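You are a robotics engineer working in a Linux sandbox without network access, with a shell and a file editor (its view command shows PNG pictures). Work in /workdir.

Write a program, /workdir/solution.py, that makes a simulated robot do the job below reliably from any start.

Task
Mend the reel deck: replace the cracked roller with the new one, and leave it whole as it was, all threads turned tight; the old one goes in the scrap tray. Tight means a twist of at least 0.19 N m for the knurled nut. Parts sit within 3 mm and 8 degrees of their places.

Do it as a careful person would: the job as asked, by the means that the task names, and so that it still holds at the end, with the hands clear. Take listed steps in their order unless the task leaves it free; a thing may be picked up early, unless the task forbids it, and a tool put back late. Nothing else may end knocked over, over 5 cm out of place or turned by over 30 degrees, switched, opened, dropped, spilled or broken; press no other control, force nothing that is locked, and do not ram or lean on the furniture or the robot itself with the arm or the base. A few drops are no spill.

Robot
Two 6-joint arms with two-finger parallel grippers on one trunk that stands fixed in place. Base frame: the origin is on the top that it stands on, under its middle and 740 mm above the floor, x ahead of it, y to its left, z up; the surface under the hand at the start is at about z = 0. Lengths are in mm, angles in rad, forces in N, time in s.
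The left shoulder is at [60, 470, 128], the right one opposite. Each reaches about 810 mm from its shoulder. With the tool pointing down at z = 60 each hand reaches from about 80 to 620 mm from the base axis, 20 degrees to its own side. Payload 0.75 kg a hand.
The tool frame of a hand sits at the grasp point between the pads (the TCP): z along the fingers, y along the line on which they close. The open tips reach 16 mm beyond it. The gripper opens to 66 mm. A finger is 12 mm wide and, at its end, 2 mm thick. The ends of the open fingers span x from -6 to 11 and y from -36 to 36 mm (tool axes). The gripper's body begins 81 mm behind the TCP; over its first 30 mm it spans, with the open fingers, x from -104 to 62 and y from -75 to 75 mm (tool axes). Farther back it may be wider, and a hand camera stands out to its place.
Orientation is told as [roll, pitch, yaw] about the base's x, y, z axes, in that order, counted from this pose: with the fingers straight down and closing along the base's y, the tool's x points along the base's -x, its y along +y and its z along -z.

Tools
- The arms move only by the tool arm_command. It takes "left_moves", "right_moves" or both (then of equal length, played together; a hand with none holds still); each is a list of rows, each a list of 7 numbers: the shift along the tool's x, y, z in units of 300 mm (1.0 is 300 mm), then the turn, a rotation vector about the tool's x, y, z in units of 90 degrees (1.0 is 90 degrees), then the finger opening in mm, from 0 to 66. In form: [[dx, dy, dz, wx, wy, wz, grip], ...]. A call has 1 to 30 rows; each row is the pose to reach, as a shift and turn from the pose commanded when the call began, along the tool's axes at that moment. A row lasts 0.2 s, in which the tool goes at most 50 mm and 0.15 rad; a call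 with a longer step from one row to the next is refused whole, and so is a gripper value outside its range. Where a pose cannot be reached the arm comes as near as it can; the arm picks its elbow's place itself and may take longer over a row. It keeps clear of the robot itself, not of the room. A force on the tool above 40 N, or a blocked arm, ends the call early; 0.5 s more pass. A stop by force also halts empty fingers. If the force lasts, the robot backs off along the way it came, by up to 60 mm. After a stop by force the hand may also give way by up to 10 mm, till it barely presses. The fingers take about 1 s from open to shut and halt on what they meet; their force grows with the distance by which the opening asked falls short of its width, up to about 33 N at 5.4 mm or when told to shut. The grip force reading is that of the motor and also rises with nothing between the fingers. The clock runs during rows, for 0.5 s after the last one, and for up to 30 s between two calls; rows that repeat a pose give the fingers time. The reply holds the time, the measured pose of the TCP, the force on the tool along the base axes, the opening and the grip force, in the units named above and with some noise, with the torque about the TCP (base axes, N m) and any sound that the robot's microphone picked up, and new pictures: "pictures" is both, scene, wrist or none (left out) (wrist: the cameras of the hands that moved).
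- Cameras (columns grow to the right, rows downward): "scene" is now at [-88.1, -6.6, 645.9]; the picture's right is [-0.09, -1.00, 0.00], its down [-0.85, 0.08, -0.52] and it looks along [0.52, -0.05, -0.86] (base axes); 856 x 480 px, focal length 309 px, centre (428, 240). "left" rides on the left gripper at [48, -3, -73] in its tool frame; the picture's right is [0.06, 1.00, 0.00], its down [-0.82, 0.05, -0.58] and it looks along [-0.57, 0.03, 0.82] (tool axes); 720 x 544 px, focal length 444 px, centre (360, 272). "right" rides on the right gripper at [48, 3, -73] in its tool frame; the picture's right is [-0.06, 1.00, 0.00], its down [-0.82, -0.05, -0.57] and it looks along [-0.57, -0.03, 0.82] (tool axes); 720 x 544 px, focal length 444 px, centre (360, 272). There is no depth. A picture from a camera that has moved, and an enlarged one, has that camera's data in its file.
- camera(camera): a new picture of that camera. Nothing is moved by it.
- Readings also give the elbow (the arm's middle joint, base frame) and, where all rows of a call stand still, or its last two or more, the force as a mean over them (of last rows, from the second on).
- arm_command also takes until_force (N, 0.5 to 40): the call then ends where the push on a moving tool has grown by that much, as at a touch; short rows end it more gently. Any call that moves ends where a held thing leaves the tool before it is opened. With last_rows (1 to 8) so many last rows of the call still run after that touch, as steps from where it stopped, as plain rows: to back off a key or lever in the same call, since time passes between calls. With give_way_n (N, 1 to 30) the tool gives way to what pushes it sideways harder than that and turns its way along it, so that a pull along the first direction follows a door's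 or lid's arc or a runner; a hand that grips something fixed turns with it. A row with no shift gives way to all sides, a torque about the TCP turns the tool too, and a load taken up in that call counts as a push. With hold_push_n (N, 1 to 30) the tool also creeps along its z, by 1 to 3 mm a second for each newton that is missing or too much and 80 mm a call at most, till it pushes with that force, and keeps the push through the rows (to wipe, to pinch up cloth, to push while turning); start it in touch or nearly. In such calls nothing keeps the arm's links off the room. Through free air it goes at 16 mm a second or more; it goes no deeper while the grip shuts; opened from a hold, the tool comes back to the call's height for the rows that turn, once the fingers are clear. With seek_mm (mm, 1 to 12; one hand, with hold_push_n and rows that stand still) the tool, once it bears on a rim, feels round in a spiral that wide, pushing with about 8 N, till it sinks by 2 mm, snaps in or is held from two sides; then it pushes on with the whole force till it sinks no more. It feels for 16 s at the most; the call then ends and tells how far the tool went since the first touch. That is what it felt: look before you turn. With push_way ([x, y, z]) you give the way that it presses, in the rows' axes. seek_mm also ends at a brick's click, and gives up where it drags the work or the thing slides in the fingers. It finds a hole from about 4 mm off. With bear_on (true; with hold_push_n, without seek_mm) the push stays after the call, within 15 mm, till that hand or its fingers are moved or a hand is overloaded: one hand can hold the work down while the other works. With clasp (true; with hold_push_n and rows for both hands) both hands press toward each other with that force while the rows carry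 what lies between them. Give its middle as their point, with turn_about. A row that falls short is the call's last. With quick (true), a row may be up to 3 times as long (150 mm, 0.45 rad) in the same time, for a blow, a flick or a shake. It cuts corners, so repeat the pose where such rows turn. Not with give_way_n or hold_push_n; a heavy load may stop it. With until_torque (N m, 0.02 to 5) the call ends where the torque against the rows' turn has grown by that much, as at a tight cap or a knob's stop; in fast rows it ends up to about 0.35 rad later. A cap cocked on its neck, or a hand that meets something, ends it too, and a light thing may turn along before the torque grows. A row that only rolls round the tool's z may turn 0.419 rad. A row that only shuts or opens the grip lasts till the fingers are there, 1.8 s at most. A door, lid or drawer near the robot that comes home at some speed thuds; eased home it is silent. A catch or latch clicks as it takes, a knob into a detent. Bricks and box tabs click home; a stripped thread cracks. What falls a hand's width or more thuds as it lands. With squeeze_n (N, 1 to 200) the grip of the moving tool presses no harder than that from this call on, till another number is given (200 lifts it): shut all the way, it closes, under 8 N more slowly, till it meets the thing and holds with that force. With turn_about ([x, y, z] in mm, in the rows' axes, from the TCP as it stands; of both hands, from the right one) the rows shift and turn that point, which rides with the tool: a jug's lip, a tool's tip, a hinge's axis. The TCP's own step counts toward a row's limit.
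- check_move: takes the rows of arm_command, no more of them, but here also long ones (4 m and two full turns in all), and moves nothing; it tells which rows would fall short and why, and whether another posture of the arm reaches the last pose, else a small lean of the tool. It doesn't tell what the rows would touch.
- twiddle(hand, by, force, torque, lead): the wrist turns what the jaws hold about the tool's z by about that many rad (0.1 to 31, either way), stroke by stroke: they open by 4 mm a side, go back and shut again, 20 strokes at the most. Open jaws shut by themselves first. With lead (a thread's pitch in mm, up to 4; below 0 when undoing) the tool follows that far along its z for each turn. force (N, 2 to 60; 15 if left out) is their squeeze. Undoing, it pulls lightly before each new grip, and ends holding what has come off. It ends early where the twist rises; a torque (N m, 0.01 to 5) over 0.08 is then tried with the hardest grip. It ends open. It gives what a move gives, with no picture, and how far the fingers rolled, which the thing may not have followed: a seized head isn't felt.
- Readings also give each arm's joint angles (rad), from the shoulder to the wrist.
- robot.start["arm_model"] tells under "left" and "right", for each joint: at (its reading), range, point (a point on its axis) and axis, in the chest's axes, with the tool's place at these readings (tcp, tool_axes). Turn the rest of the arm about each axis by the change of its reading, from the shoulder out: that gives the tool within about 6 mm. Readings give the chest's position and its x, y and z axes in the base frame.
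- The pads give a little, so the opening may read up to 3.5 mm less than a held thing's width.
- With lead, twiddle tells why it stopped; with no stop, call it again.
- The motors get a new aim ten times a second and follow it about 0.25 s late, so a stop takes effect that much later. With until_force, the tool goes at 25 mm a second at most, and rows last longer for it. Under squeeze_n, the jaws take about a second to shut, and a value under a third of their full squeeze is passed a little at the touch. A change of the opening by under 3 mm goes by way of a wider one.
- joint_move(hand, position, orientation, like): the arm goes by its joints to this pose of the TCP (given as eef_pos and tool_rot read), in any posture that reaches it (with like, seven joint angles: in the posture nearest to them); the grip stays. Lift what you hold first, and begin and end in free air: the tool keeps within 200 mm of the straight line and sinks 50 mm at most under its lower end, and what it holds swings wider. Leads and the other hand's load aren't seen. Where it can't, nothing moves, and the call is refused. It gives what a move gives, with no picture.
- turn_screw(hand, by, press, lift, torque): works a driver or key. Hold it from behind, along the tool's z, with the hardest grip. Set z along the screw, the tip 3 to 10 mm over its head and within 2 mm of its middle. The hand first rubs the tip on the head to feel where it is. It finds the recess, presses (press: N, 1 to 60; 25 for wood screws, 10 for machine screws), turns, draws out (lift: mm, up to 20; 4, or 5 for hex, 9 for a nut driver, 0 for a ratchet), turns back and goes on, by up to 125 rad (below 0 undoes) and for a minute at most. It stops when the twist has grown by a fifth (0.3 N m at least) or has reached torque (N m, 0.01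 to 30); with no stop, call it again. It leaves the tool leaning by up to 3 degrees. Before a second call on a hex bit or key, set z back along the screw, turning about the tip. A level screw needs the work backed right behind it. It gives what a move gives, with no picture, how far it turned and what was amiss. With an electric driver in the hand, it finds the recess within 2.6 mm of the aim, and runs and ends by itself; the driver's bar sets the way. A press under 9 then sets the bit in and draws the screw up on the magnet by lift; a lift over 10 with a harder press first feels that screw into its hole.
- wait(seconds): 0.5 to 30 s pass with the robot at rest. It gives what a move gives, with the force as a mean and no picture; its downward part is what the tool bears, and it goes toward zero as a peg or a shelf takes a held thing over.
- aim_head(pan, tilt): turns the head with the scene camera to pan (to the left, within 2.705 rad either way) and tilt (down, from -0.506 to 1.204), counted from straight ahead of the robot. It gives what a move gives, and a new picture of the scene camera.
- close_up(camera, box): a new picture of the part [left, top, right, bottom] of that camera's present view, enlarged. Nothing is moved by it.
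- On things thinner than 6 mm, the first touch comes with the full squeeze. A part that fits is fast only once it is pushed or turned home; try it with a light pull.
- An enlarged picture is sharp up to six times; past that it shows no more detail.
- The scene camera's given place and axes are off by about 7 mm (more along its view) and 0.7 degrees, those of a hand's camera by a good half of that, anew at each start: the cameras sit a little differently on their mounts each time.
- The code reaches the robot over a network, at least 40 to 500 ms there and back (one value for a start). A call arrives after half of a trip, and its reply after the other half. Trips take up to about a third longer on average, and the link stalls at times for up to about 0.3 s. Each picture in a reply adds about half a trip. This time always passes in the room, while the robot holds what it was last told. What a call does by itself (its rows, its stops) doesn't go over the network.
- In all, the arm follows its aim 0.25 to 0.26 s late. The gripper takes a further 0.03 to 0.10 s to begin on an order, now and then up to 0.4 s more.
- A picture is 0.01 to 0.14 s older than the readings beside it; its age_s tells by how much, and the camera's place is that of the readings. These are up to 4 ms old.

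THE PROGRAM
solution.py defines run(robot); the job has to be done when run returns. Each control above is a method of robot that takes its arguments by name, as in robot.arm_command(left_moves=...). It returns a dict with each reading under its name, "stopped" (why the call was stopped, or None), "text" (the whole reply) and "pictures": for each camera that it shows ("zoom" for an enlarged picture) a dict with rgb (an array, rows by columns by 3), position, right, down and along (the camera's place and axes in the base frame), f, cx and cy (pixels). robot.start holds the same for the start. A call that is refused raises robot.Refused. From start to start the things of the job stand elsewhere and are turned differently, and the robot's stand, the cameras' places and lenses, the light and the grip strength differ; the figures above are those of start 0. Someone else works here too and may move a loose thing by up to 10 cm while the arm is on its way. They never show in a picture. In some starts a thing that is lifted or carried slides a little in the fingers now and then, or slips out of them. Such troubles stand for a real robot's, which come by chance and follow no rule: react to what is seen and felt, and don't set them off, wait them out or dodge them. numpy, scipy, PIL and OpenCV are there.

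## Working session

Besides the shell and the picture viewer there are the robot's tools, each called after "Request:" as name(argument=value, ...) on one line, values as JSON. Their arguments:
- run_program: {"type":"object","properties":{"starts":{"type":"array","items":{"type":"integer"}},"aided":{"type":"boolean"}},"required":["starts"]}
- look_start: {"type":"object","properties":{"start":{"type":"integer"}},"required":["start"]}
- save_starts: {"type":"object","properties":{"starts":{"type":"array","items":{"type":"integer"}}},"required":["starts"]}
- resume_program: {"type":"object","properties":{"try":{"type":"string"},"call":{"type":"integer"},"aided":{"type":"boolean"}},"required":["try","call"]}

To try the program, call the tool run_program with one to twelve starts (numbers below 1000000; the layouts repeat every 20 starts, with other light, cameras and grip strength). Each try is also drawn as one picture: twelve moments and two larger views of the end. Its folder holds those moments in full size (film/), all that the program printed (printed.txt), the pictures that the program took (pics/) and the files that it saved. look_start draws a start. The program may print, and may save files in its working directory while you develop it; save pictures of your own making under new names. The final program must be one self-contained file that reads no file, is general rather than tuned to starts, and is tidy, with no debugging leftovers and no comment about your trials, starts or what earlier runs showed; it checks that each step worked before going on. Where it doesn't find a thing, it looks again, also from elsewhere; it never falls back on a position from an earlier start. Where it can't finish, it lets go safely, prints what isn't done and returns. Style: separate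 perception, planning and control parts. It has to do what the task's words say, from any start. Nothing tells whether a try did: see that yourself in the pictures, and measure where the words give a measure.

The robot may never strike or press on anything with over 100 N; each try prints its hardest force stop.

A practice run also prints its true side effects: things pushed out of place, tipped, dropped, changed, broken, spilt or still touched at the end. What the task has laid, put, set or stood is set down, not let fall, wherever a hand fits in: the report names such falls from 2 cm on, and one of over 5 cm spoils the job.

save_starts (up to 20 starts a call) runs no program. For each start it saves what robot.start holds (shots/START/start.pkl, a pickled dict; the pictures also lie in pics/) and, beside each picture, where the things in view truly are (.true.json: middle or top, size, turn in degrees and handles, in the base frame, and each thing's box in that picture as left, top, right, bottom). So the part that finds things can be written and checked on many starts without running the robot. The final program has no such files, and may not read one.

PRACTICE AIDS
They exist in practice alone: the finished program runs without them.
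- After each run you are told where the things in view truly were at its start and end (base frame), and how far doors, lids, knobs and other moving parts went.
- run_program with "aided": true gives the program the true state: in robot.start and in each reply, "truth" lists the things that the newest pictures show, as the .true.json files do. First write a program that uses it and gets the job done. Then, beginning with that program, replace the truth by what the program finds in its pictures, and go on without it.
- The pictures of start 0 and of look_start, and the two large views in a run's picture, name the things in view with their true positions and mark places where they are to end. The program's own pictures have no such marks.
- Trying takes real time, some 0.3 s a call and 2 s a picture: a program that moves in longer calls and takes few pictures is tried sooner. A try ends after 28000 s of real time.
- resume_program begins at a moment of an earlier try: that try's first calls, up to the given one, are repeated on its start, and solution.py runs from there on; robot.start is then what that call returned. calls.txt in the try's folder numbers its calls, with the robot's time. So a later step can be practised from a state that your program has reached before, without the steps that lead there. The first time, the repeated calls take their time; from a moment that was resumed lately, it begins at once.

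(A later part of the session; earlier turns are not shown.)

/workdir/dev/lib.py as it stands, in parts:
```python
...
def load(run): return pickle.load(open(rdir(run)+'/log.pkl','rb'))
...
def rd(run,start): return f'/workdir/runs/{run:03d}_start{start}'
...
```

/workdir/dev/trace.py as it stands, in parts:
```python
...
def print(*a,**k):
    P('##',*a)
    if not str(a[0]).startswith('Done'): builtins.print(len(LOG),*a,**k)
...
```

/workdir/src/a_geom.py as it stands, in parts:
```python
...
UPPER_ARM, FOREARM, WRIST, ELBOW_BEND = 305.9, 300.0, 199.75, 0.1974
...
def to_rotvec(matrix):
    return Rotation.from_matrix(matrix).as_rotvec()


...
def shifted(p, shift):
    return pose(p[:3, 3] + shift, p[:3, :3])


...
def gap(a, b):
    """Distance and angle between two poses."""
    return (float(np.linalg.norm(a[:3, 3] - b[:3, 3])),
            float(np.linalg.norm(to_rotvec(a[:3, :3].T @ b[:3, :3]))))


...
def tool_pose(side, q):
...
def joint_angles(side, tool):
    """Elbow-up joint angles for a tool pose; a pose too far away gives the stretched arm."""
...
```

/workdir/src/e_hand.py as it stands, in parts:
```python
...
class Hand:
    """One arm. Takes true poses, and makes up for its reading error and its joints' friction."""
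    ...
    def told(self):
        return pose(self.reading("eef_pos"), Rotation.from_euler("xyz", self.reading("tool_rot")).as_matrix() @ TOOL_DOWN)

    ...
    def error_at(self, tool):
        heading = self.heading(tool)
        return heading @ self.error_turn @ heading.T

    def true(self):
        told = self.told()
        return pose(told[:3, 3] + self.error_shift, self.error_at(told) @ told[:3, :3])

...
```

View /workdir/view/a.png

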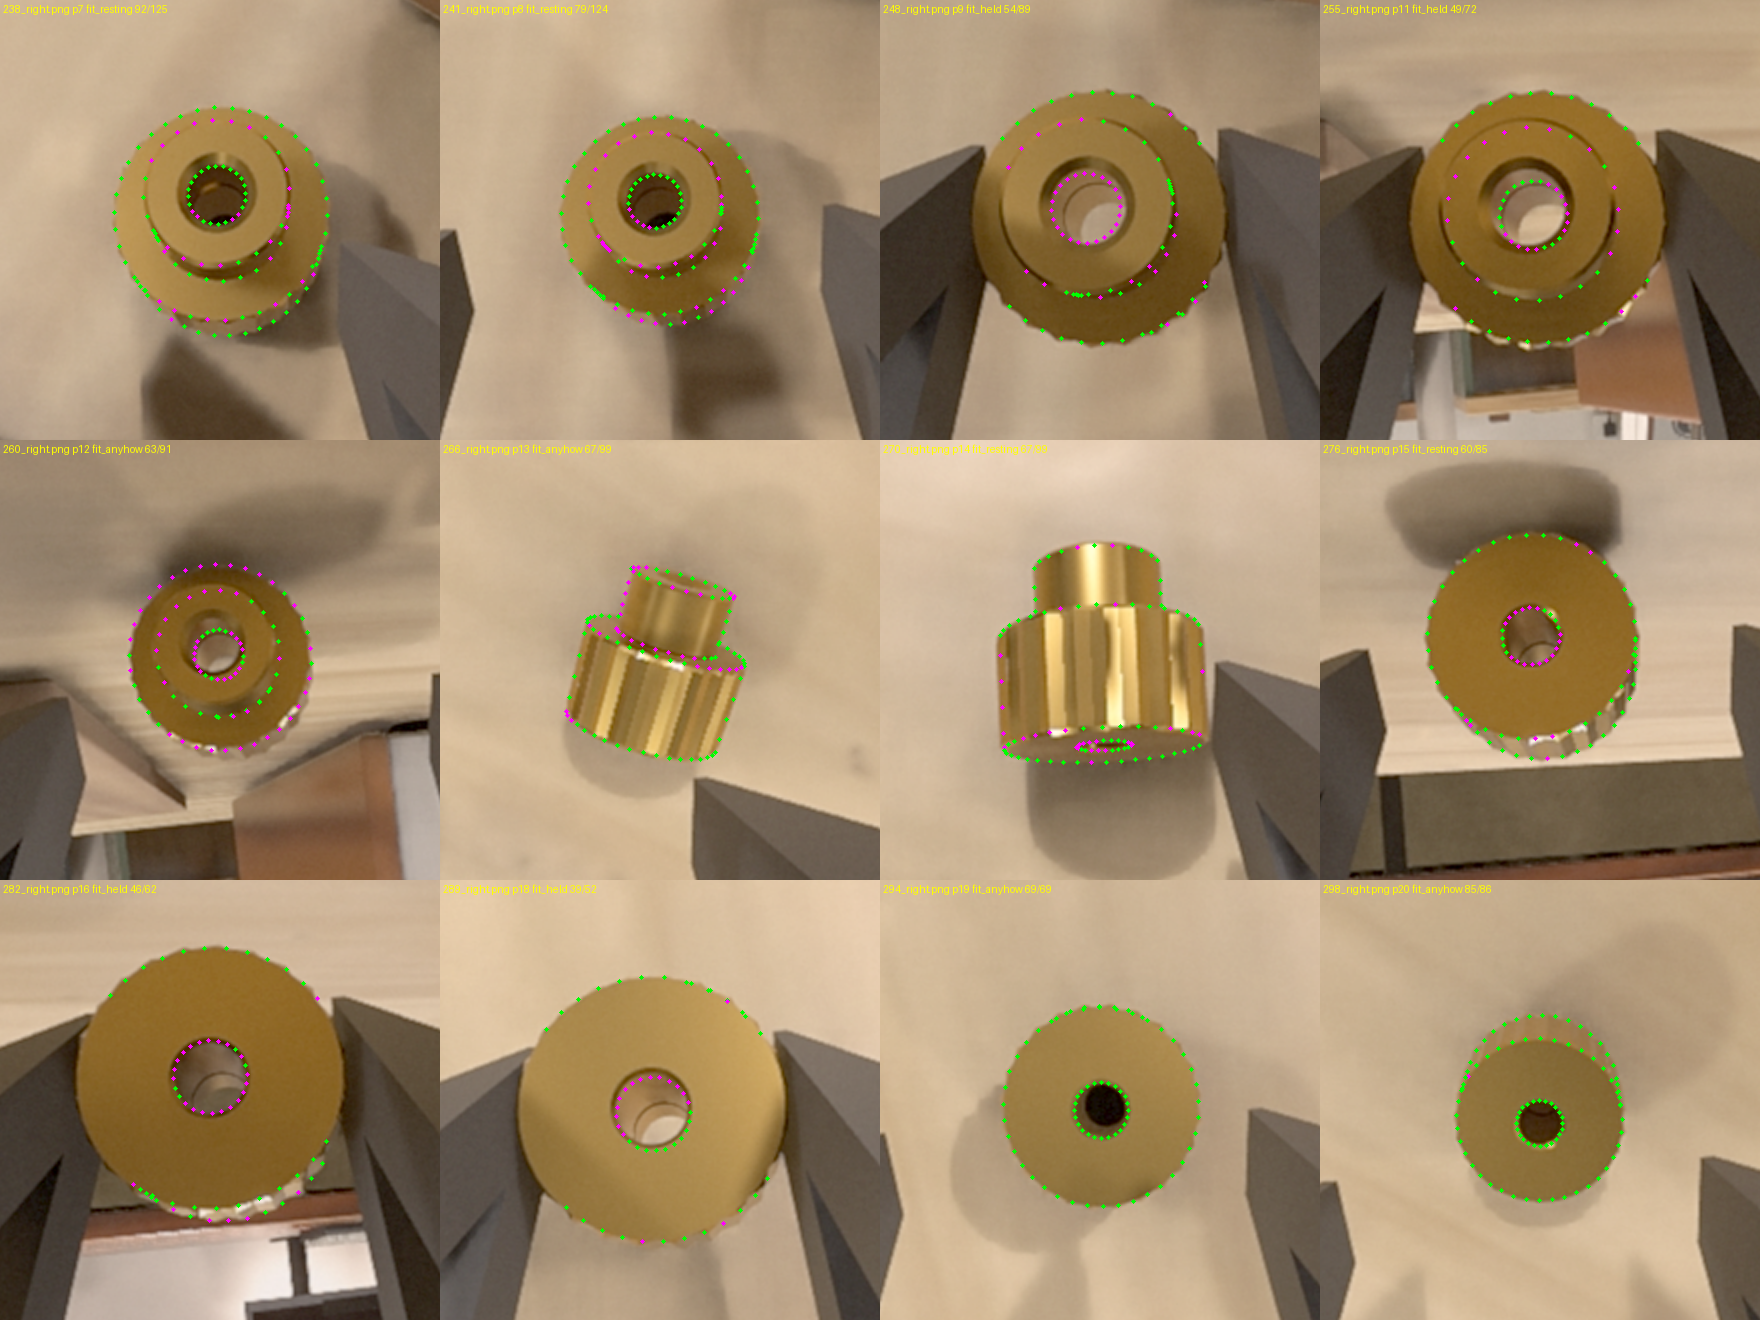

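```bash
cd /workdir && cat > /tmp/a.py <<'E'
exec(open('/workdir/dev/lib.py').read())
import re
d=rd(15,9); S=pickle.load(open(d+'/snaps.pkl','rb'))[-1]; L=pickle.load(open(d+'/log.pkl','rb'))
h=Hand.__new__(Hand); h.__dict__.update(S['hands']['right']); print(np.degrees(to_rotvec(h.error_turn)),h.error_shift)
class K: pass
h.link=K()
for line in open(d+'/trace.txt'):
    m=re.match(r'\[(\d+) .*err \[(.*?)\]',line)
    if m:
        n=int(m[1])-182; h.link.readings=[r for k,_,_,r in L if k<=n and 'left_eef_pos' in r][-1]
        t=h.told(); e=np.array(m[2].split(),float); E=h.error_at(t)
        ch=(E-np.eye(3))@(t[:3,2]-(0,0,-1))*WRIST
        q=joint_angles('right',t)
        print(m[1],'z',t[:3,2],'q',q,'err',e,'new',e+ch)
E
python3 /tmp/a.py
```

```text
[-3.08 -1.08 -0.77] [3.78 9.32 0.12]
192 z [-0.05  0.02 -1.  ] q [0.94 0.03 2.03 0.06 1.1  0.32] err [-0.2  1.  -0.5] new [-0.15  1.14 -1.12]
195 z [-0.05  0.01 -1.  ] q [0.9  0.04 2.03 0.06 1.09 0.28] err [-0.1  1.6 -1.7] new [-0.07  1.75 -2.33]
199 z [-0.36  0.5  -0.79] q [0.49 0.17 2.2  0.78 1.04 0.95] err [6.4 7.1 5.7] new [ 5.67  8.84 -0.14]
201 z [-0.13  0.59 -0.79] q [0.51 0.02 2.38 0.96 0.79 1.15] err [7.6 6.  3.6] new [ 7.09  7.13 -0.17]
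208 z [-0.14  0.59 -0.79] q [0.55 0.03 2.36 0.96 0.78 1.21] err [6.5 5.  3.2] new [ 5.97  6.09 -0.46]
214 z [ 0.78  0.14 -0.61] q [ 2.05  0.06  2.6  -0.99  1.12  2.62] err [12.7 -9.6  0. ] new [  8.43 -12.1    8.83]
219 z [ 0.8   0.21 -0.56] q [ 2.27  0.11  2.58 -0.93  1.22  2.73] err [ 13.1 -12.7   2.5] new [  8.49 -16.17  11.81]
224 z [-0.06 -0.01 -1.  ] q [ 1.24 -0.3   2.39  0.06  1.08  0.65] err [-1.3  0.3  0.9] new [-1.31  0.45  0.25]
228 z [-0.6  -0.16 -0.78] q [0.95 0.19 2.16 0.42 1.36 0.47] err [-0.5  6.9  3.6] new [-3.21  8.42 -3.44]
233 z [-0.76 -0.19 -0.62] q [ 0.88  0.36  2.04  0.49  1.54 -2.74] err [-1.4  9.   6.2] new [-6.   10.95 -2.69]
239 z [-0.78 -0.19 -0.6 ] q [ 0.92  0.32  2.09  0.53  1.55 -2.71] err [0.2 7.3 7.4] new [-4.61  8.93 -1.79]
245 z [-0.17 -0.66 -0.73] q [ 1.39  0.46  1.78  0.04  1.65 -0.04] err [-2.2 -2.7  2.8] new [-6.84 -2.77 -0.58]
250 z [-0.12 -0.35 -0.93] q [ 1.37  0.22  1.93  0.05  1.37 -0.05] err [-1.8 -1.2  0.4] new [-3.46 -0.99 -1.7 ]
254 z [-0.05 -0.01 -1.  ] q [ 1.37 -0.1   2.2   0.06  1.06  0.74] err [ 1.2 -0.5 -1.8] new [ 1.18 -0.35 -2.43]
256 z [-0.04 -0.01 -1.  ] q [ 1.38 -0.03  2.24  0.05  0.95  0.74] err [ 1.5 -0.9 -1.2] new [ 1.48 -0.79 -1.67]
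266 z [-0.05 -0.01 -1.  ] q [ 1.37 -0.03  2.24  0.06  0.96  0.73] err [ 0.7 -1.  -0.2] new [ 0.66 -0.87 -0.78]
271 z [-0.07 -0.   -1.  ] q [ 1.09 -0.42  2.65  0.07  0.94 -0.54] err [-1.6  1.5  0.1] new [-1.6   1.68 -0.65]
276 z [-0.08 -0.   -1.  ] q [ 1.08 -0.47  2.6   0.08  1.05 -0.55] err [-2.3  2.4 -1.6] new [-2.32  2.61 -2.47]
```

```bash
cd /workdir && cat > /tmp/a.py <<'E'
exec(open('/workdir/dev/lib.py').read())
import re
d=rd(15,9); S=pickle.load(open(d+'/snaps.pkl','rb'))[-1]; L=pickle.load(open(d+'/log.pkl','rb'))
h=Hand.__new__(Hand); h.__dict__.update(S['hands']['right'])
class K: pass
h.link=K()
def at(n): h.link.readings=[r for k,_,_,r in L if k<=n-182 and 'left_eef_pos' in r][-1]
off=S['deck'][:3,3]-(370,-30,0); print(off)
for o in (off,0*off):
  at(189); dq=joint_angles('right',shifted(h.true(),-o))-joint_angles('right',h.told()); print(np.degrees(dq))
  for line in open(d+'/trace.txt'):
    m=re.match(r'\[(\d+) .*err \[(.*?)\]',line)
    if m:
        at(int(m[1])); t=h.told(); e=np.array(m[2].split(),float)
        q=joint_angles('right',t); new=shifted(tool_pose('right',q+dq),o)
        print(m[1],'err',e,'new',e+(new-h.true())[:3,3],np.degrees(gap(new,h.true())[1]).round(1))
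E
python3 /tmp/a.py
```

```text
[3.63 5.37 0.  ]
[ 1.65 -0.03  0.08 -3.1  -1.02  2.57]
192 err [-0.2  1.  -0.5] new [ 1.34 -0.72 -1.1 ] 1.3
195 err [-0.1  1.6 -1.7] new [ 1.48 -0.13 -2.3 ] 1.4
199 err [6.4 7.1 5.7] new [ 1.27  1.18 -0.19] 3.6
201 err [7.6 6.  3.6] new [ 1.67  1.13 -1.64] 3.6
208 err [6.5 5.  3.2] new [ 0.55  0.28 -1.99] 3.6
214 err [12.7 -9.6  0. ] new [ 5.09 -2.35  1.22] 5.7
219 err [ 13.1 -12.7   2.5] new [ 4.41 -6.26  3.32] 5.9
224 err [-1.3  0.3  0.9] new [ 2.31 -1.94  0.22] 1.4
228 err [-0.5  6.9  3.6] new [ 0.67 -1.01 -1.37] 3.3
233 err [-1.4  9.   6.2] new [-1.83  0.02  0.33] 4.0
239 err [0.2 7.3 7.4] new [-0.24 -2.17  1.24] 4.2
245 err [-2.2 -2.7  2.8] new [ 0.42 -5.08  0.17] 2.7
250 err [-1.8 -1.2  0.4] new [ 0.39 -2.96 -1.3 ] 1.8
254 err [ 1.2 -0.5 -1.8] new [ 2.73 -1.94 -2.43] 1.4
256 err [ 1.5 -0.9 -1.2] new [ 2.29 -2.11 -1.66] 1.8
266 err [ 0.7 -1.  -0.2] new [ 1.63 -2.32 -0.75] 1.8
271 err [-1.6  1.5  0.1] new [ 3.06 -1.94 -0.65] 1.8
276 err [-2.3  2.4 -1.6] new [ 2.9  -1.39 -2.48] 1.5
[ 1.62  1.33 -1.96 -3.1  -0.35  2.51]
192 err [-0.2  1.  -0.5] new [2.76 1.03 0.34] 1.4
195 err [-0.1  1.6 -1.7] new [ 3.18  1.43 -1.03] 1.4
199 err [6.4 7.1 5.7] new [5.31 0.95 0.2 ] 3.6
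201 err [7.6 6.  3.6] new [5.81 1.82 0.03] 3.7
208 err [6.5 5.  3.2] new [ 4.41  1.23 -0.37] 3.6
214 err [12.7 -9.6  0. ] new [-2.59  1.5   2.09] 5.6
219 err [ 13.1 -12.7   2.5] new [-5.21 -3.72  3.66] 5.8
224 err [-1.3  0.3  0.9] new [1.41 1.23 4.  ] 1.4
228 err [-0.5  6.9  3.6] new [ 2.08  1.23 -1.54] 3.3
233 err [-1.4  9.   6.2] new [-0.14  1.44 -1.06] 4.0
239 err [0.2 7.3 7.4] new [ 1.27 -0.41  0.17] 4.2
245 err [-2.2 -2.7  2.8] new [-1.87 -2.7  -1.59] 2.7
250 err [-1.8 -1.2  0.4] new [-1.63  0.06 -1.32] 1.8
254 err [ 1.2 -0.5 -1.8] new [ 0.73  1.54 -0.15] 1.5
256 err [ 1.5 -0.9 -1.2] new [ 0.33  1.63 -0.1 ] 1.8
266 err [ 0.7 -1.  -0.2] new [-0.27  1.41  0.83] 1.8
271 err [-1.6  1.5  0.1] new [3.53 1.   3.69] 1.9
276 err [-2.3  2.4 -1.6] new [3.27 1.18 2.42] 1.6
```

```bash
cd /workdir && wc -l src/*.py && cat src/a_geom.py src/b_vision.py
```

```text
  132 src/a_geom.py
  271 src/b_vision.py
  211 src/c_things.py
  109 src/d_plan.py
  201 src/e_hand.py
  246 src/f_job.py
  329 src/g_mend.py
 1499 total
"""Replace the cracked pinch roller of the reel deck.

Lengths are in mm, angles in rad. Poses are 4 x 4 matrices in the base frame.
The file has four parts: geometry, perception, planning and control.
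"""
import contextlib
import copy
import itertools
from dataclasses import dataclass

import cv2
import numpy as np
from scipy.spatial.transform import Rotation


class Trouble(Exception):
    """A step could not be done."""


class DeckMoved(Trouble):
    """The deck is no longer where it was seen."""


# ---------------------------------------------------------------- geometry

TOOL_DOWN = np.diag([-1.0, 1.0, -1.0])
SIDE = {"right": 1, "left": -1}
UPPER_ARM, FOREARM, WRIST, ELBOW_BEND = 305.9, 300.0, 199.75, 0.1974
TIP = 16.0


def turn(axis, angle):
    c, s = np.cos(angle), np.sin(angle)
    i, j = {"x": (1, 2), "y": (2, 0), "z": (0, 1)}[axis]
    m = np.eye(3)
    m[i, i], m[i, j], m[j, i], m[j, j] = c, -s, s, c
    return m


def from_rotvec(vector):
    return Rotation.from_rotvec(vector).as_matrix()


def to_rotvec(matrix):
    return Rotation.from_matrix(matrix).as_rotvec()


def pose(position=(0, 0, 0), axes=None):
    m = np.eye(4)
    m[:3, 3] = position
    if axes is not None:
        m[:3, :3] = axes
    return m


def inverse(p):
    return pose(-p[:3, :3].T @ p[:3, 3], p[:3, :3].T)


def apply(p, points):
    return np.asarray(points, float) @ p[:3, :3].T + p[:3, 3]


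def shifted(p, shift):
    return pose(p[:3, 3] + shift, p[:3, :3])


def raised(p, height):
    return shifted(p, (0, 0, height))


def upright(position, yaw=0.0):
    return pose(position, turn("z", yaw))


def pointing_down(position, yaw=0.0):
    return pose(position, turn("z", yaw) @ TOOL_DOWN)


def yaw_of(p):
    return float(np.arctan2(-p[0, 1], p[1, 1]))


def lean_of(p):
    return float(np.arccos(min(1.0, abs(p[2, 2]))))


def wrapped(angle, period=2 * np.pi):
    return (angle + period / 2) % period - period / 2


def between(a, b, share):
    axes = from_rotvec(share * to_rotvec(b[:3, :3] @ a[:3, :3].T)) @ a[:3, :3]
    return pose(a[:3, 3] + share * (b[:3, 3] - a[:3, 3]), axes)


def gap(a, b):
    """Distance and angle between two poses."""
    return (float(np.linalg.norm(a[:3, 3] - b[:3, 3])),
            float(np.linalg.norm(to_rotvec(a[:3, :3].T @ b[:3, :3]))))


def shoulder(side):
    return np.array([60.0, -470.0 * SIDE[side], 128.0])


def tool_pose(side, q):
    s = SIDE[side]
    heading = turn("z", s * q[0])
    fore = heading @ turn("y", q[1] + q[2])
    axes = fore @ turn("z", s * q[3]) @ turn("y", q[4]) @ turn("z", s * q[5])
    upper = heading @ turn("y", q[1] + ELBOW_BEND)
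    return pose(shoulder(side) + UPPER_ARM * upper[:, 2] + FOREARM * fore[:, 2] + WRIST * axes[:, 2], axes)


def joint_angles(side, tool):
    """Elbow-up joint angles for a tool pose; a pose too far away gives the stretched arm."""
    s = SIDE[side]
    w = tool[:3, 3] - WRIST * tool[:3, 2] - shoulder(side)
    heading = np.arctan2(w[1], w[0])
    elbow = np.arccos(np.clip((w @ w - UPPER_ARM ** 2 - FOREARM ** 2) / (2 * UPPER_ARM * FOREARM), -1, 0.995))
    upper = np.arctan2(np.hypot(w[0], w[1]), w[2]) - np.arctan2(
        FOREARM * np.sin(elbow), UPPER_ARM + FOREARM * np.cos(elbow))
    rest = (turn("z", heading) @ turn("y", upper + elbow)).T @ tool[:3, :3]
    a, b, c = Rotation.from_matrix(rest).as_euler("ZYZ")
    return np.array([s * heading, upper - ELBOW_BEND, elbow + ELBOW_BEND, s * a, b, s * c])


def reachable(side, tool):
    q = joint_angles(side, tool)
    return q[1] > -1.2 and 0.42 < q[2] < 2.7 and abs(q[3]) < 2.0 and 0.3 < q[4] < 2.1 and abs(q[5]) < 2.9


# -------------------------------------------------------------- perception

DARK, TEAL, FAINT_TEAL, WOOD, LINE, RING, ANY = range(7)


class View:
    """A picture with the pose that its camera is believed to have."""

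    def __init__(self, picture, camera=None):
        self.rgb = picture["rgb"]
        self.f = picture["f"]
        self.centre = np.array([picture["cx"], picture["cy"]]) - 0.5
        u, _, v = np.linalg.svd(np.c_[picture["right"], picture["down"], picture["along"]])
        self.told = pose(picture["position"], u @ v)
        self.camera = self.told if camera is None else camera
        smooth = cv2.GaussianBlur(self.rgb.astype(np.float32), (0, 0), 0.8)
        log = np.log(smooth + 12)
        self.light = smooth.mean(2)
        self.shade = log.mean(2)
        self.green = log[..., 1] - log[..., 0]
        self.warm = log[..., 0] - log[..., 2]
        self.hidden = np.zeros(self.light.shape, np.uint8)

    def within(self, frame):
        """The same view for poses that are told in another frame."""
        view = copy.copy(self)
        view.camera = inverse(frame) @ self.camera
        return view

    def grain(self):
        """At each pixel, the cosine and sine of twice the edge's angle, or zero where there is no edge."""
        dy, dx = np.gradient(cv2.GaussianBlur(np.dstack([self.shade, self.green, self.warm]), (0, 0), 1.3), axis=(0, 1))
        grain = np.dstack([(dx * dx - dy * dy).sum(2), (2 * dx * dy).sum(2)])
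        grain /= (dx * dx + dy * dy).sum(2, keepdims=True) + 0.025 ** 2
        grain[self.hidden > 0] = grain[[0, -1]] = grain[:, [0, -1]] = 0
        return grain

    def project(self, points):
        c = apply(inverse(self.camera), points)
        return self.centre + self.f * c[..., :2] / np.maximum(c[..., 2:], 1.0)

    def on_plane(self, pixels, height):
        """Where the rays through these pixels meet a level plane."""
        flat = (np.asarray(pixels, float) - self.centre) / self.f
        rays = np.concatenate([flat, np.ones(flat.shape[:-1] + (1,))], -1) @ self.camera[:3, :3].T
        return self.camera[:3, 3] + rays * (height - self.camera[2, 3]) / np.minimum(rays[..., 2:], -1e-3)

    def shows(self, points, margin=4):
        uv = self.project(points)
        h, w = self.light.shape
        inside = (uv >= margin).all(-1) & (uv[..., 0] < w - 1 - margin) & (uv[..., 1] < h - 1 - margin)
        u, v = np.moveaxis(np.clip(np.round(uv), 0, (w - 1, h - 1)).astype(int), -1, 0)
        return inside & (self.hidden[v, u] == 0) & (apply(inverse(self.camera), points)[..., 2] > 20)

    def hide(self, points):
        """Mark the hull of these points as covered by something nearer."""
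        uv = np.clip(np.round(self.project(points)), -5000, 5000).astype(np.int32)
        cv2.fillConvexPoly(self.hidden, cv2.convexHull(uv), 1)


class Outline:
    """Points on the edges of a thing, in its own frame.

    Each row holds a point, the edge's direction, the outward normal, the kind
    of contrast, and the depth of the wall under it. A wall that faces the
    camera shows its foot as the silhouette, one that faces away its top.
    """

    def __init__(self, *parts):
        self.rows = np.vstack([p.rows if isinstance(p, Outline) else p for p in parts])

    def seen_from(self, eye):
        rows = self.rows.copy()
        rows[:, 2] -= rows[:, 10] * facing(rows, eye)
        return rows


class RoundOutline:
    """The edges of a stack of discs (radius, foot, top), with rings on its end faces."""

    def __init__(self, discs, rings):
        self.discs, self.rings = discs, rings

    def seen_from(self, eye):
        rows = []
        for radius, foot, top in self.discs:
            for z, face_shows in ((foot, eye[2] < foot), (top, eye[2] > top)):
                rim = round_edge((0, 0, z), radius, round(3 * radius), ANY)
                rows.append(rim[facing(rim, eye) | face_shows])
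            if np.hypot(*eye[:2]) > 1.5 * radius:
                for s in (1, -1):
                    n = turn("z", np.arctan2(eye[1], eye[0]) + s * np.arccos(radius / np.hypot(*eye[:2])))[:, 0]
                    rows.append(line_edge(radius * n + (0, 0, foot + 2), radius * n + (0, 0, top - 2), 4, n, ANY))
        rows = np.vstack(rows + self.rings)
        rays = (eye - rows[:, :3]) / np.linalg.norm(eye - rows[:, :3], axis=1, keepdims=True)
        toward_eye = rows[:, :3] + np.arange(2.5, 30, 2)[:, None, None] * rays
        off_axis, z = np.hypot(toward_eye[..., 0], toward_eye[..., 1]), toward_eye[..., 2]
        hidden = sum((off_axis < radius - 0.3) & (z > foot) & (z < top) for radius, foot, top in self.discs)
        return rows[~hidden.any(0)]


def facing(rows, eye):
    return ((eye - rows[:, :3]) * rows[:, 6:9]).sum(1) > 0


def line_edge(a, b, count, normal, kind, wall=0.0):
    a, b = np.array(a, float), np.array(b, float)
    rest = np.r_[(b - a) / np.linalg.norm(b - a), normal, kind, wall]
    return np.c_[np.linspace(a, b, count), np.tile(rest, (count, 1))]


def round_edge(centre, radius, count, kind, wall=0.0):
    angle = np.arange(count) * 2 * np.pi / count
    normal = np.c_[np.cos(angle), np.sin(angle), 0 * angle]
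    along = np.c_[-np.sin(angle), np.cos(angle), 0 * angle]
    return np.c_[centre + radius * normal, along, normal, np.tile([kind, wall], (count, 1))]


def box_edges(x0, x1, y0, y1, z, spacing, kind, wall=0.0, corner=2.5):
    nx, ny = (max(3, round(d / spacing)) for d in (x1 - x0, y1 - y0))
    return np.vstack(
        [line_edge((x, y0 + corner, z), (x, y1 - corner, z), ny, (s, 0, 0), kind, wall) for x, s in ((x0, -1), (x1, 1))]
        + [line_edge((x0 + corner, y, z), (x1 - corner, y, z), nx, (0, s, 0), kind, wall) for y, s in ((y0, -1), (y1, 1))])


def edges_in(view, outline, place):
    """The outline's visible points, with their pixels, their outward normals in the picture and their kinds."""
    rows = outline.seen_from(apply(inverse(place), view.camera[:3, 3]))
    points, along, normals = apply(place, rows[:, :3]), rows[:, 3:6] @ place[:3, :3].T, rows[:, 6:9] @ place[:3, :3].T
    uv = view.project(points)
    tangent = view.project(points + 0.2 * along) - uv
    n = np.c_[tangent[:, 1], -tangent[:, 0]]
    n /= np.linalg.norm(n, axis=1, keepdims=True) + 1e-9
    outward = ((view.project(points + 0.2 * normals) - uv) * n).sum(1, keepdims=True) >= 0
    return points, uv, np.where(outward, n, -n), rows[:, 9].astype(int)


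def find_edges(view, outline, place, reach):
    """Search across each edge point for the expected contrast, up to `reach` pixels away."""
    points, uv, n, kind = edges_in(view, outline, place)
    steps = np.arange(-reach - 2, reach + 2.01, 0.5)
    profiles = 0
    for aside in (-1.5, 0, 1.5):
        at = ((uv + aside * n[:, ::-1] * (-1, 1))[:, None] + steps[:, None] * n[:, None]).astype(np.float32)
        profiles += np.array([cv2.remap(c, at[..., 0], at[..., 1], cv2.INTER_LINEAR, borderMode=cv2.BORDER_REPLICATE)
                              for c in (view.light, view.shade, view.green, view.warm)]) / 3
    light, shade, green, warm = profiles[:, :, 6:-2] - profiles[:, :, 2:-6]
    light = light / (profiles[0].max(1, keepdims=True) + 12)
    valley = (profiles[1, :, :-8] + profiles[1, :, 8:]) / 2 - profiles[1, :, 4:-4]
    score = np.choose(kind[:, None], [
        1.5 * light, -1.5 * green, -4 * green, -warm, 1.5 * valley, -1.5 * valley,
        np.sqrt(shade ** 2 + green ** 2 + warm ** 2)])
    best = np.clip(score.argmax(1), 1, score.shape[1] - 2)
    a, b, c = (score[np.arange(len(best)), best + k] for k in (-1, 0, 1))
    offset = steps[4:-4][best] + 0.5 * np.clip((a - c) / (2 * np.minimum(a - 2 * b + c, -1e-6)), -1, 1)
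    shown = view.shows(points)
    return points, uv + offset[:, None] * n, n, shown & (b > 0.12) & (b >= a) & (b >= c), shown


class Fit:
    """The pose of a thing, with how many of its edge points were found and how many are in view."""

    def __init__(self, place, found=0, shown=0):
        self.place, self.found, self.shown = place, found, shown
        self.quality = found - shown / 2

    def good(self, count, share):
        return self.found >= count and self.found >= share * self.shown


def align(view, outline, guess, spread, pivot=None, start=None, reaches=(10, 6, 4, 3, 3), slack=1.2):
    """Fit the pose of an outline to a picture.

    `spread` tells how far it may be from `guess`: three turns about `pivot`, then three shifts.
    """
    pivot = apply(inverse(guess), guess[:3, 3] if pivot is None else pivot)
    weight = np.asarray(spread, float) ** -2
    place = guess if start is None else start
    axes, eye = view.camera[:3, :3], view.camera[:3, 3]
    for reach in reaches:
        points, pixels, n, ok, shown = find_edges(view, outline, place, reach)
        local, pixels, n = apply(inverse(place), points[ok]), pixels[ok], n[ok]
        for _ in range(6):
            points, middle = apply(place, local), apply(place, pivot)
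            c = (points - eye) @ axes
            miss = ((view.centre + view.f * c[:, :2] / c[:, 2:] - pixels) * n).sum(1)
            slope = view.f / c[:, 2:] * np.c_[n, -(n * c[:, :2]).sum(1) / c[:, 2]] @ axes.T
            jacobian = np.c_[np.cross(points - middle, slope), slope]
            trust = (1 + (miss / max(slack, reach / 2.5)) ** 2) ** -2
            back = np.r_[to_rotvec(guess[:3, :3] @ place[:3, :3].T), apply(guess, pivot) - middle]
            step = np.linalg.solve(jacobian.T @ (jacobian * trust[:, None]) + np.diag(weight),
                                   weight * back - jacobian.T @ (trust * miss))
            place = pose(middle + step[3:], from_rotvec(step[:3])) @ pose(-middle) @ place
    return Fit(place, int((np.abs(miss) < slack).sum()), int(shown.sum()))


def likely_poses(view, outline, places, shifts, keep=4):
    """Try each place with each shift, and keep those whose outlines follow the picture's edges best."""
    grain, last = view.grain(), np.array(view.light.shape[::-1]) - 1
    found = []
    for place in places:
        points, _, n, _ = edges_in(view, outline, place)
        u, v = np.moveaxis(np.clip(np.round(view.project(points + shifts[:, None])), 0, last).astype(int), -1, 0)
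        votes = (grain[v, u] * np.c_[n[:, 0] ** 2 - n[:, 1] ** 2, 2 * n[:, 0] * n[:, 1]]).sum(2).mean(1)
        found.append((votes.max(), shifted(place, shifts[votes.argmax()])))
    return [place for _, place in sorted(found, key=lambda f: -f[0])[:keep]]


def grid(*axes):
    """All shifts within a box; each axis is told by its half width and its step."""
    steps = [step * np.arange(-round(half / step), round(half / step) + 1) for half, step in axes]
    return np.stack(np.meshgrid(*steps), -1).reshape(-1, len(axes))


def rough_poses(view, outline, guess, span=72, keep=4):
    """Likely poses when the guess may be many pixels off: slide, turn and scale the outline over the picture."""
    shrink, pad = 4, 60
    fields = {}
    for kind, channel in ((DARK, view.shade), (TEAL, -view.green), (WOOD, -view.warm)):
        small = cv2.resize(channel, None, fx=1 / shrink, fy=1 / shrink, interpolation=cv2.INTER_AREA)
        g = np.stack(np.gradient(cv2.GaussianBlur(small, (0, 0), 0.9))[::-1], -1)
        g = g / (np.linalg.norm(g, axis=-1, keepdims=True) + 0.05) * (view.hidden[::shrink, ::shrink, None] == 0)
        fields[kind] = np.pad(g, ((pad, pad), (pad, pad), (0, 0)))
    s = span // shrink
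    distance = np.linalg.norm(guess[:3, 3] - view.camera[:3, 3])
    found = []
    for roll in np.linspace(-0.12, 0.12, 7):
        for nearer in np.linspace(-0.06, 0.06, 5):
            place = view.camera @ upright((0, 0, nearer * distance), roll) @ inverse(view.camera) @ guess
            _, uv, normals, kinds = edges_in(view, outline, place)
            votes = np.zeros((2 * s + 1, 2 * s + 1))
            for (u, v), n, kind in zip(np.round((uv + 0.5) / shrink - 0.5).astype(int) + pad, normals, kinds):
                if kind in fields and s <= u < fields[kind].shape[1] - s and s <= v < fields[kind].shape[0] - s:
                    votes += np.maximum(fields[kind][v - s:v + s + 1, u - s:u + s + 1] @ n, 0) ** 2
            dv, du = (np.array(np.unravel_index(votes.argmax(), votes.shape)) - s) * shrink / view.f
            slide = view.camera @ pose(axes=from_rotvec((-dv, du, 0))) @ inverse(view.camera)
            found.append((votes.max(), slide @ place))
    return [place for _, place in sorted(found, key=lambda f: -f[0])[:keep]]


def finger_outline(opening):
    edges = (((5, 0, 16.2), (-3, -0.1, 15.9), 6, (0, -1, 0.3)),
             ((-3.73, 0.55, 10), (-21.19, 5.44, -38), 14, (0, -1, 0)),
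             ((8.75, 2.81, 14), (14.47, 14.85, -14), 14, (1, 0, 1)))
    out = np.array([0, opening / 2, 0])
    return Outline(*[line_edge((a + out) * (1, s, 1), (b + out) * (1, s, 1), count, np.multiply(n, (1, s, 1)), DARK)
                     for s in (1, -1) for a, b, count, n in edges])


def hide_fingers(view, tool, opening):
    hull = np.array([(7, -1, 17), (-7.5, -1, 17), (10, 3, 17), (-26, 5, -48), (18, 18, -17), (24, 4, -25),
                     (24, 75, -36), (-26, 75, -48), (-10, 75, -70), (-20, 7, -70)], float)
    for s in (1, -1):
        view.hide(apply(tool, (hull + (0, opening / 2, 0)) * (1, s, 1)))


def find_mount(picture, told_mount, opening):
    """The pose of a hand's camera in its tool frame, from the silhouettes of the fingers."""
    view = View(picture, np.eye(4))
    outline, guess = finger_outline(opening), inverse(told_mount)
    points, _, n, _ = edges_in(view, outline, guess)
    g = np.stack(np.gradient(cv2.GaussianBlur(view.shade, (0, 0), 3))[::-1], -1)
    g /= np.linalg.norm(g, axis=-1, keepdims=True) + 0.03
    shifts = grid((9, 1), (9, 1), (20, 2))
    uv = np.round(view.project(points + shifts[:, None])).astype(int)
    votes = (g[uv[..., 1].clip(0, g.shape[0] - 1), uv[..., 0].clip(0, g.shape[1] - 1)] * n).sum(-1).clip(0).sum(1)
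    fit = align(view, outline, guess, (0.015, 0.015, 0.015, 8, 8, 18), pivot=np.zeros(3),
                start=shifted(guess, shifts[votes.argmax()]), reaches=(8, 5, 3, 3))
    return Fit(inverse(fit.place), fit.found, fit.shown)
```

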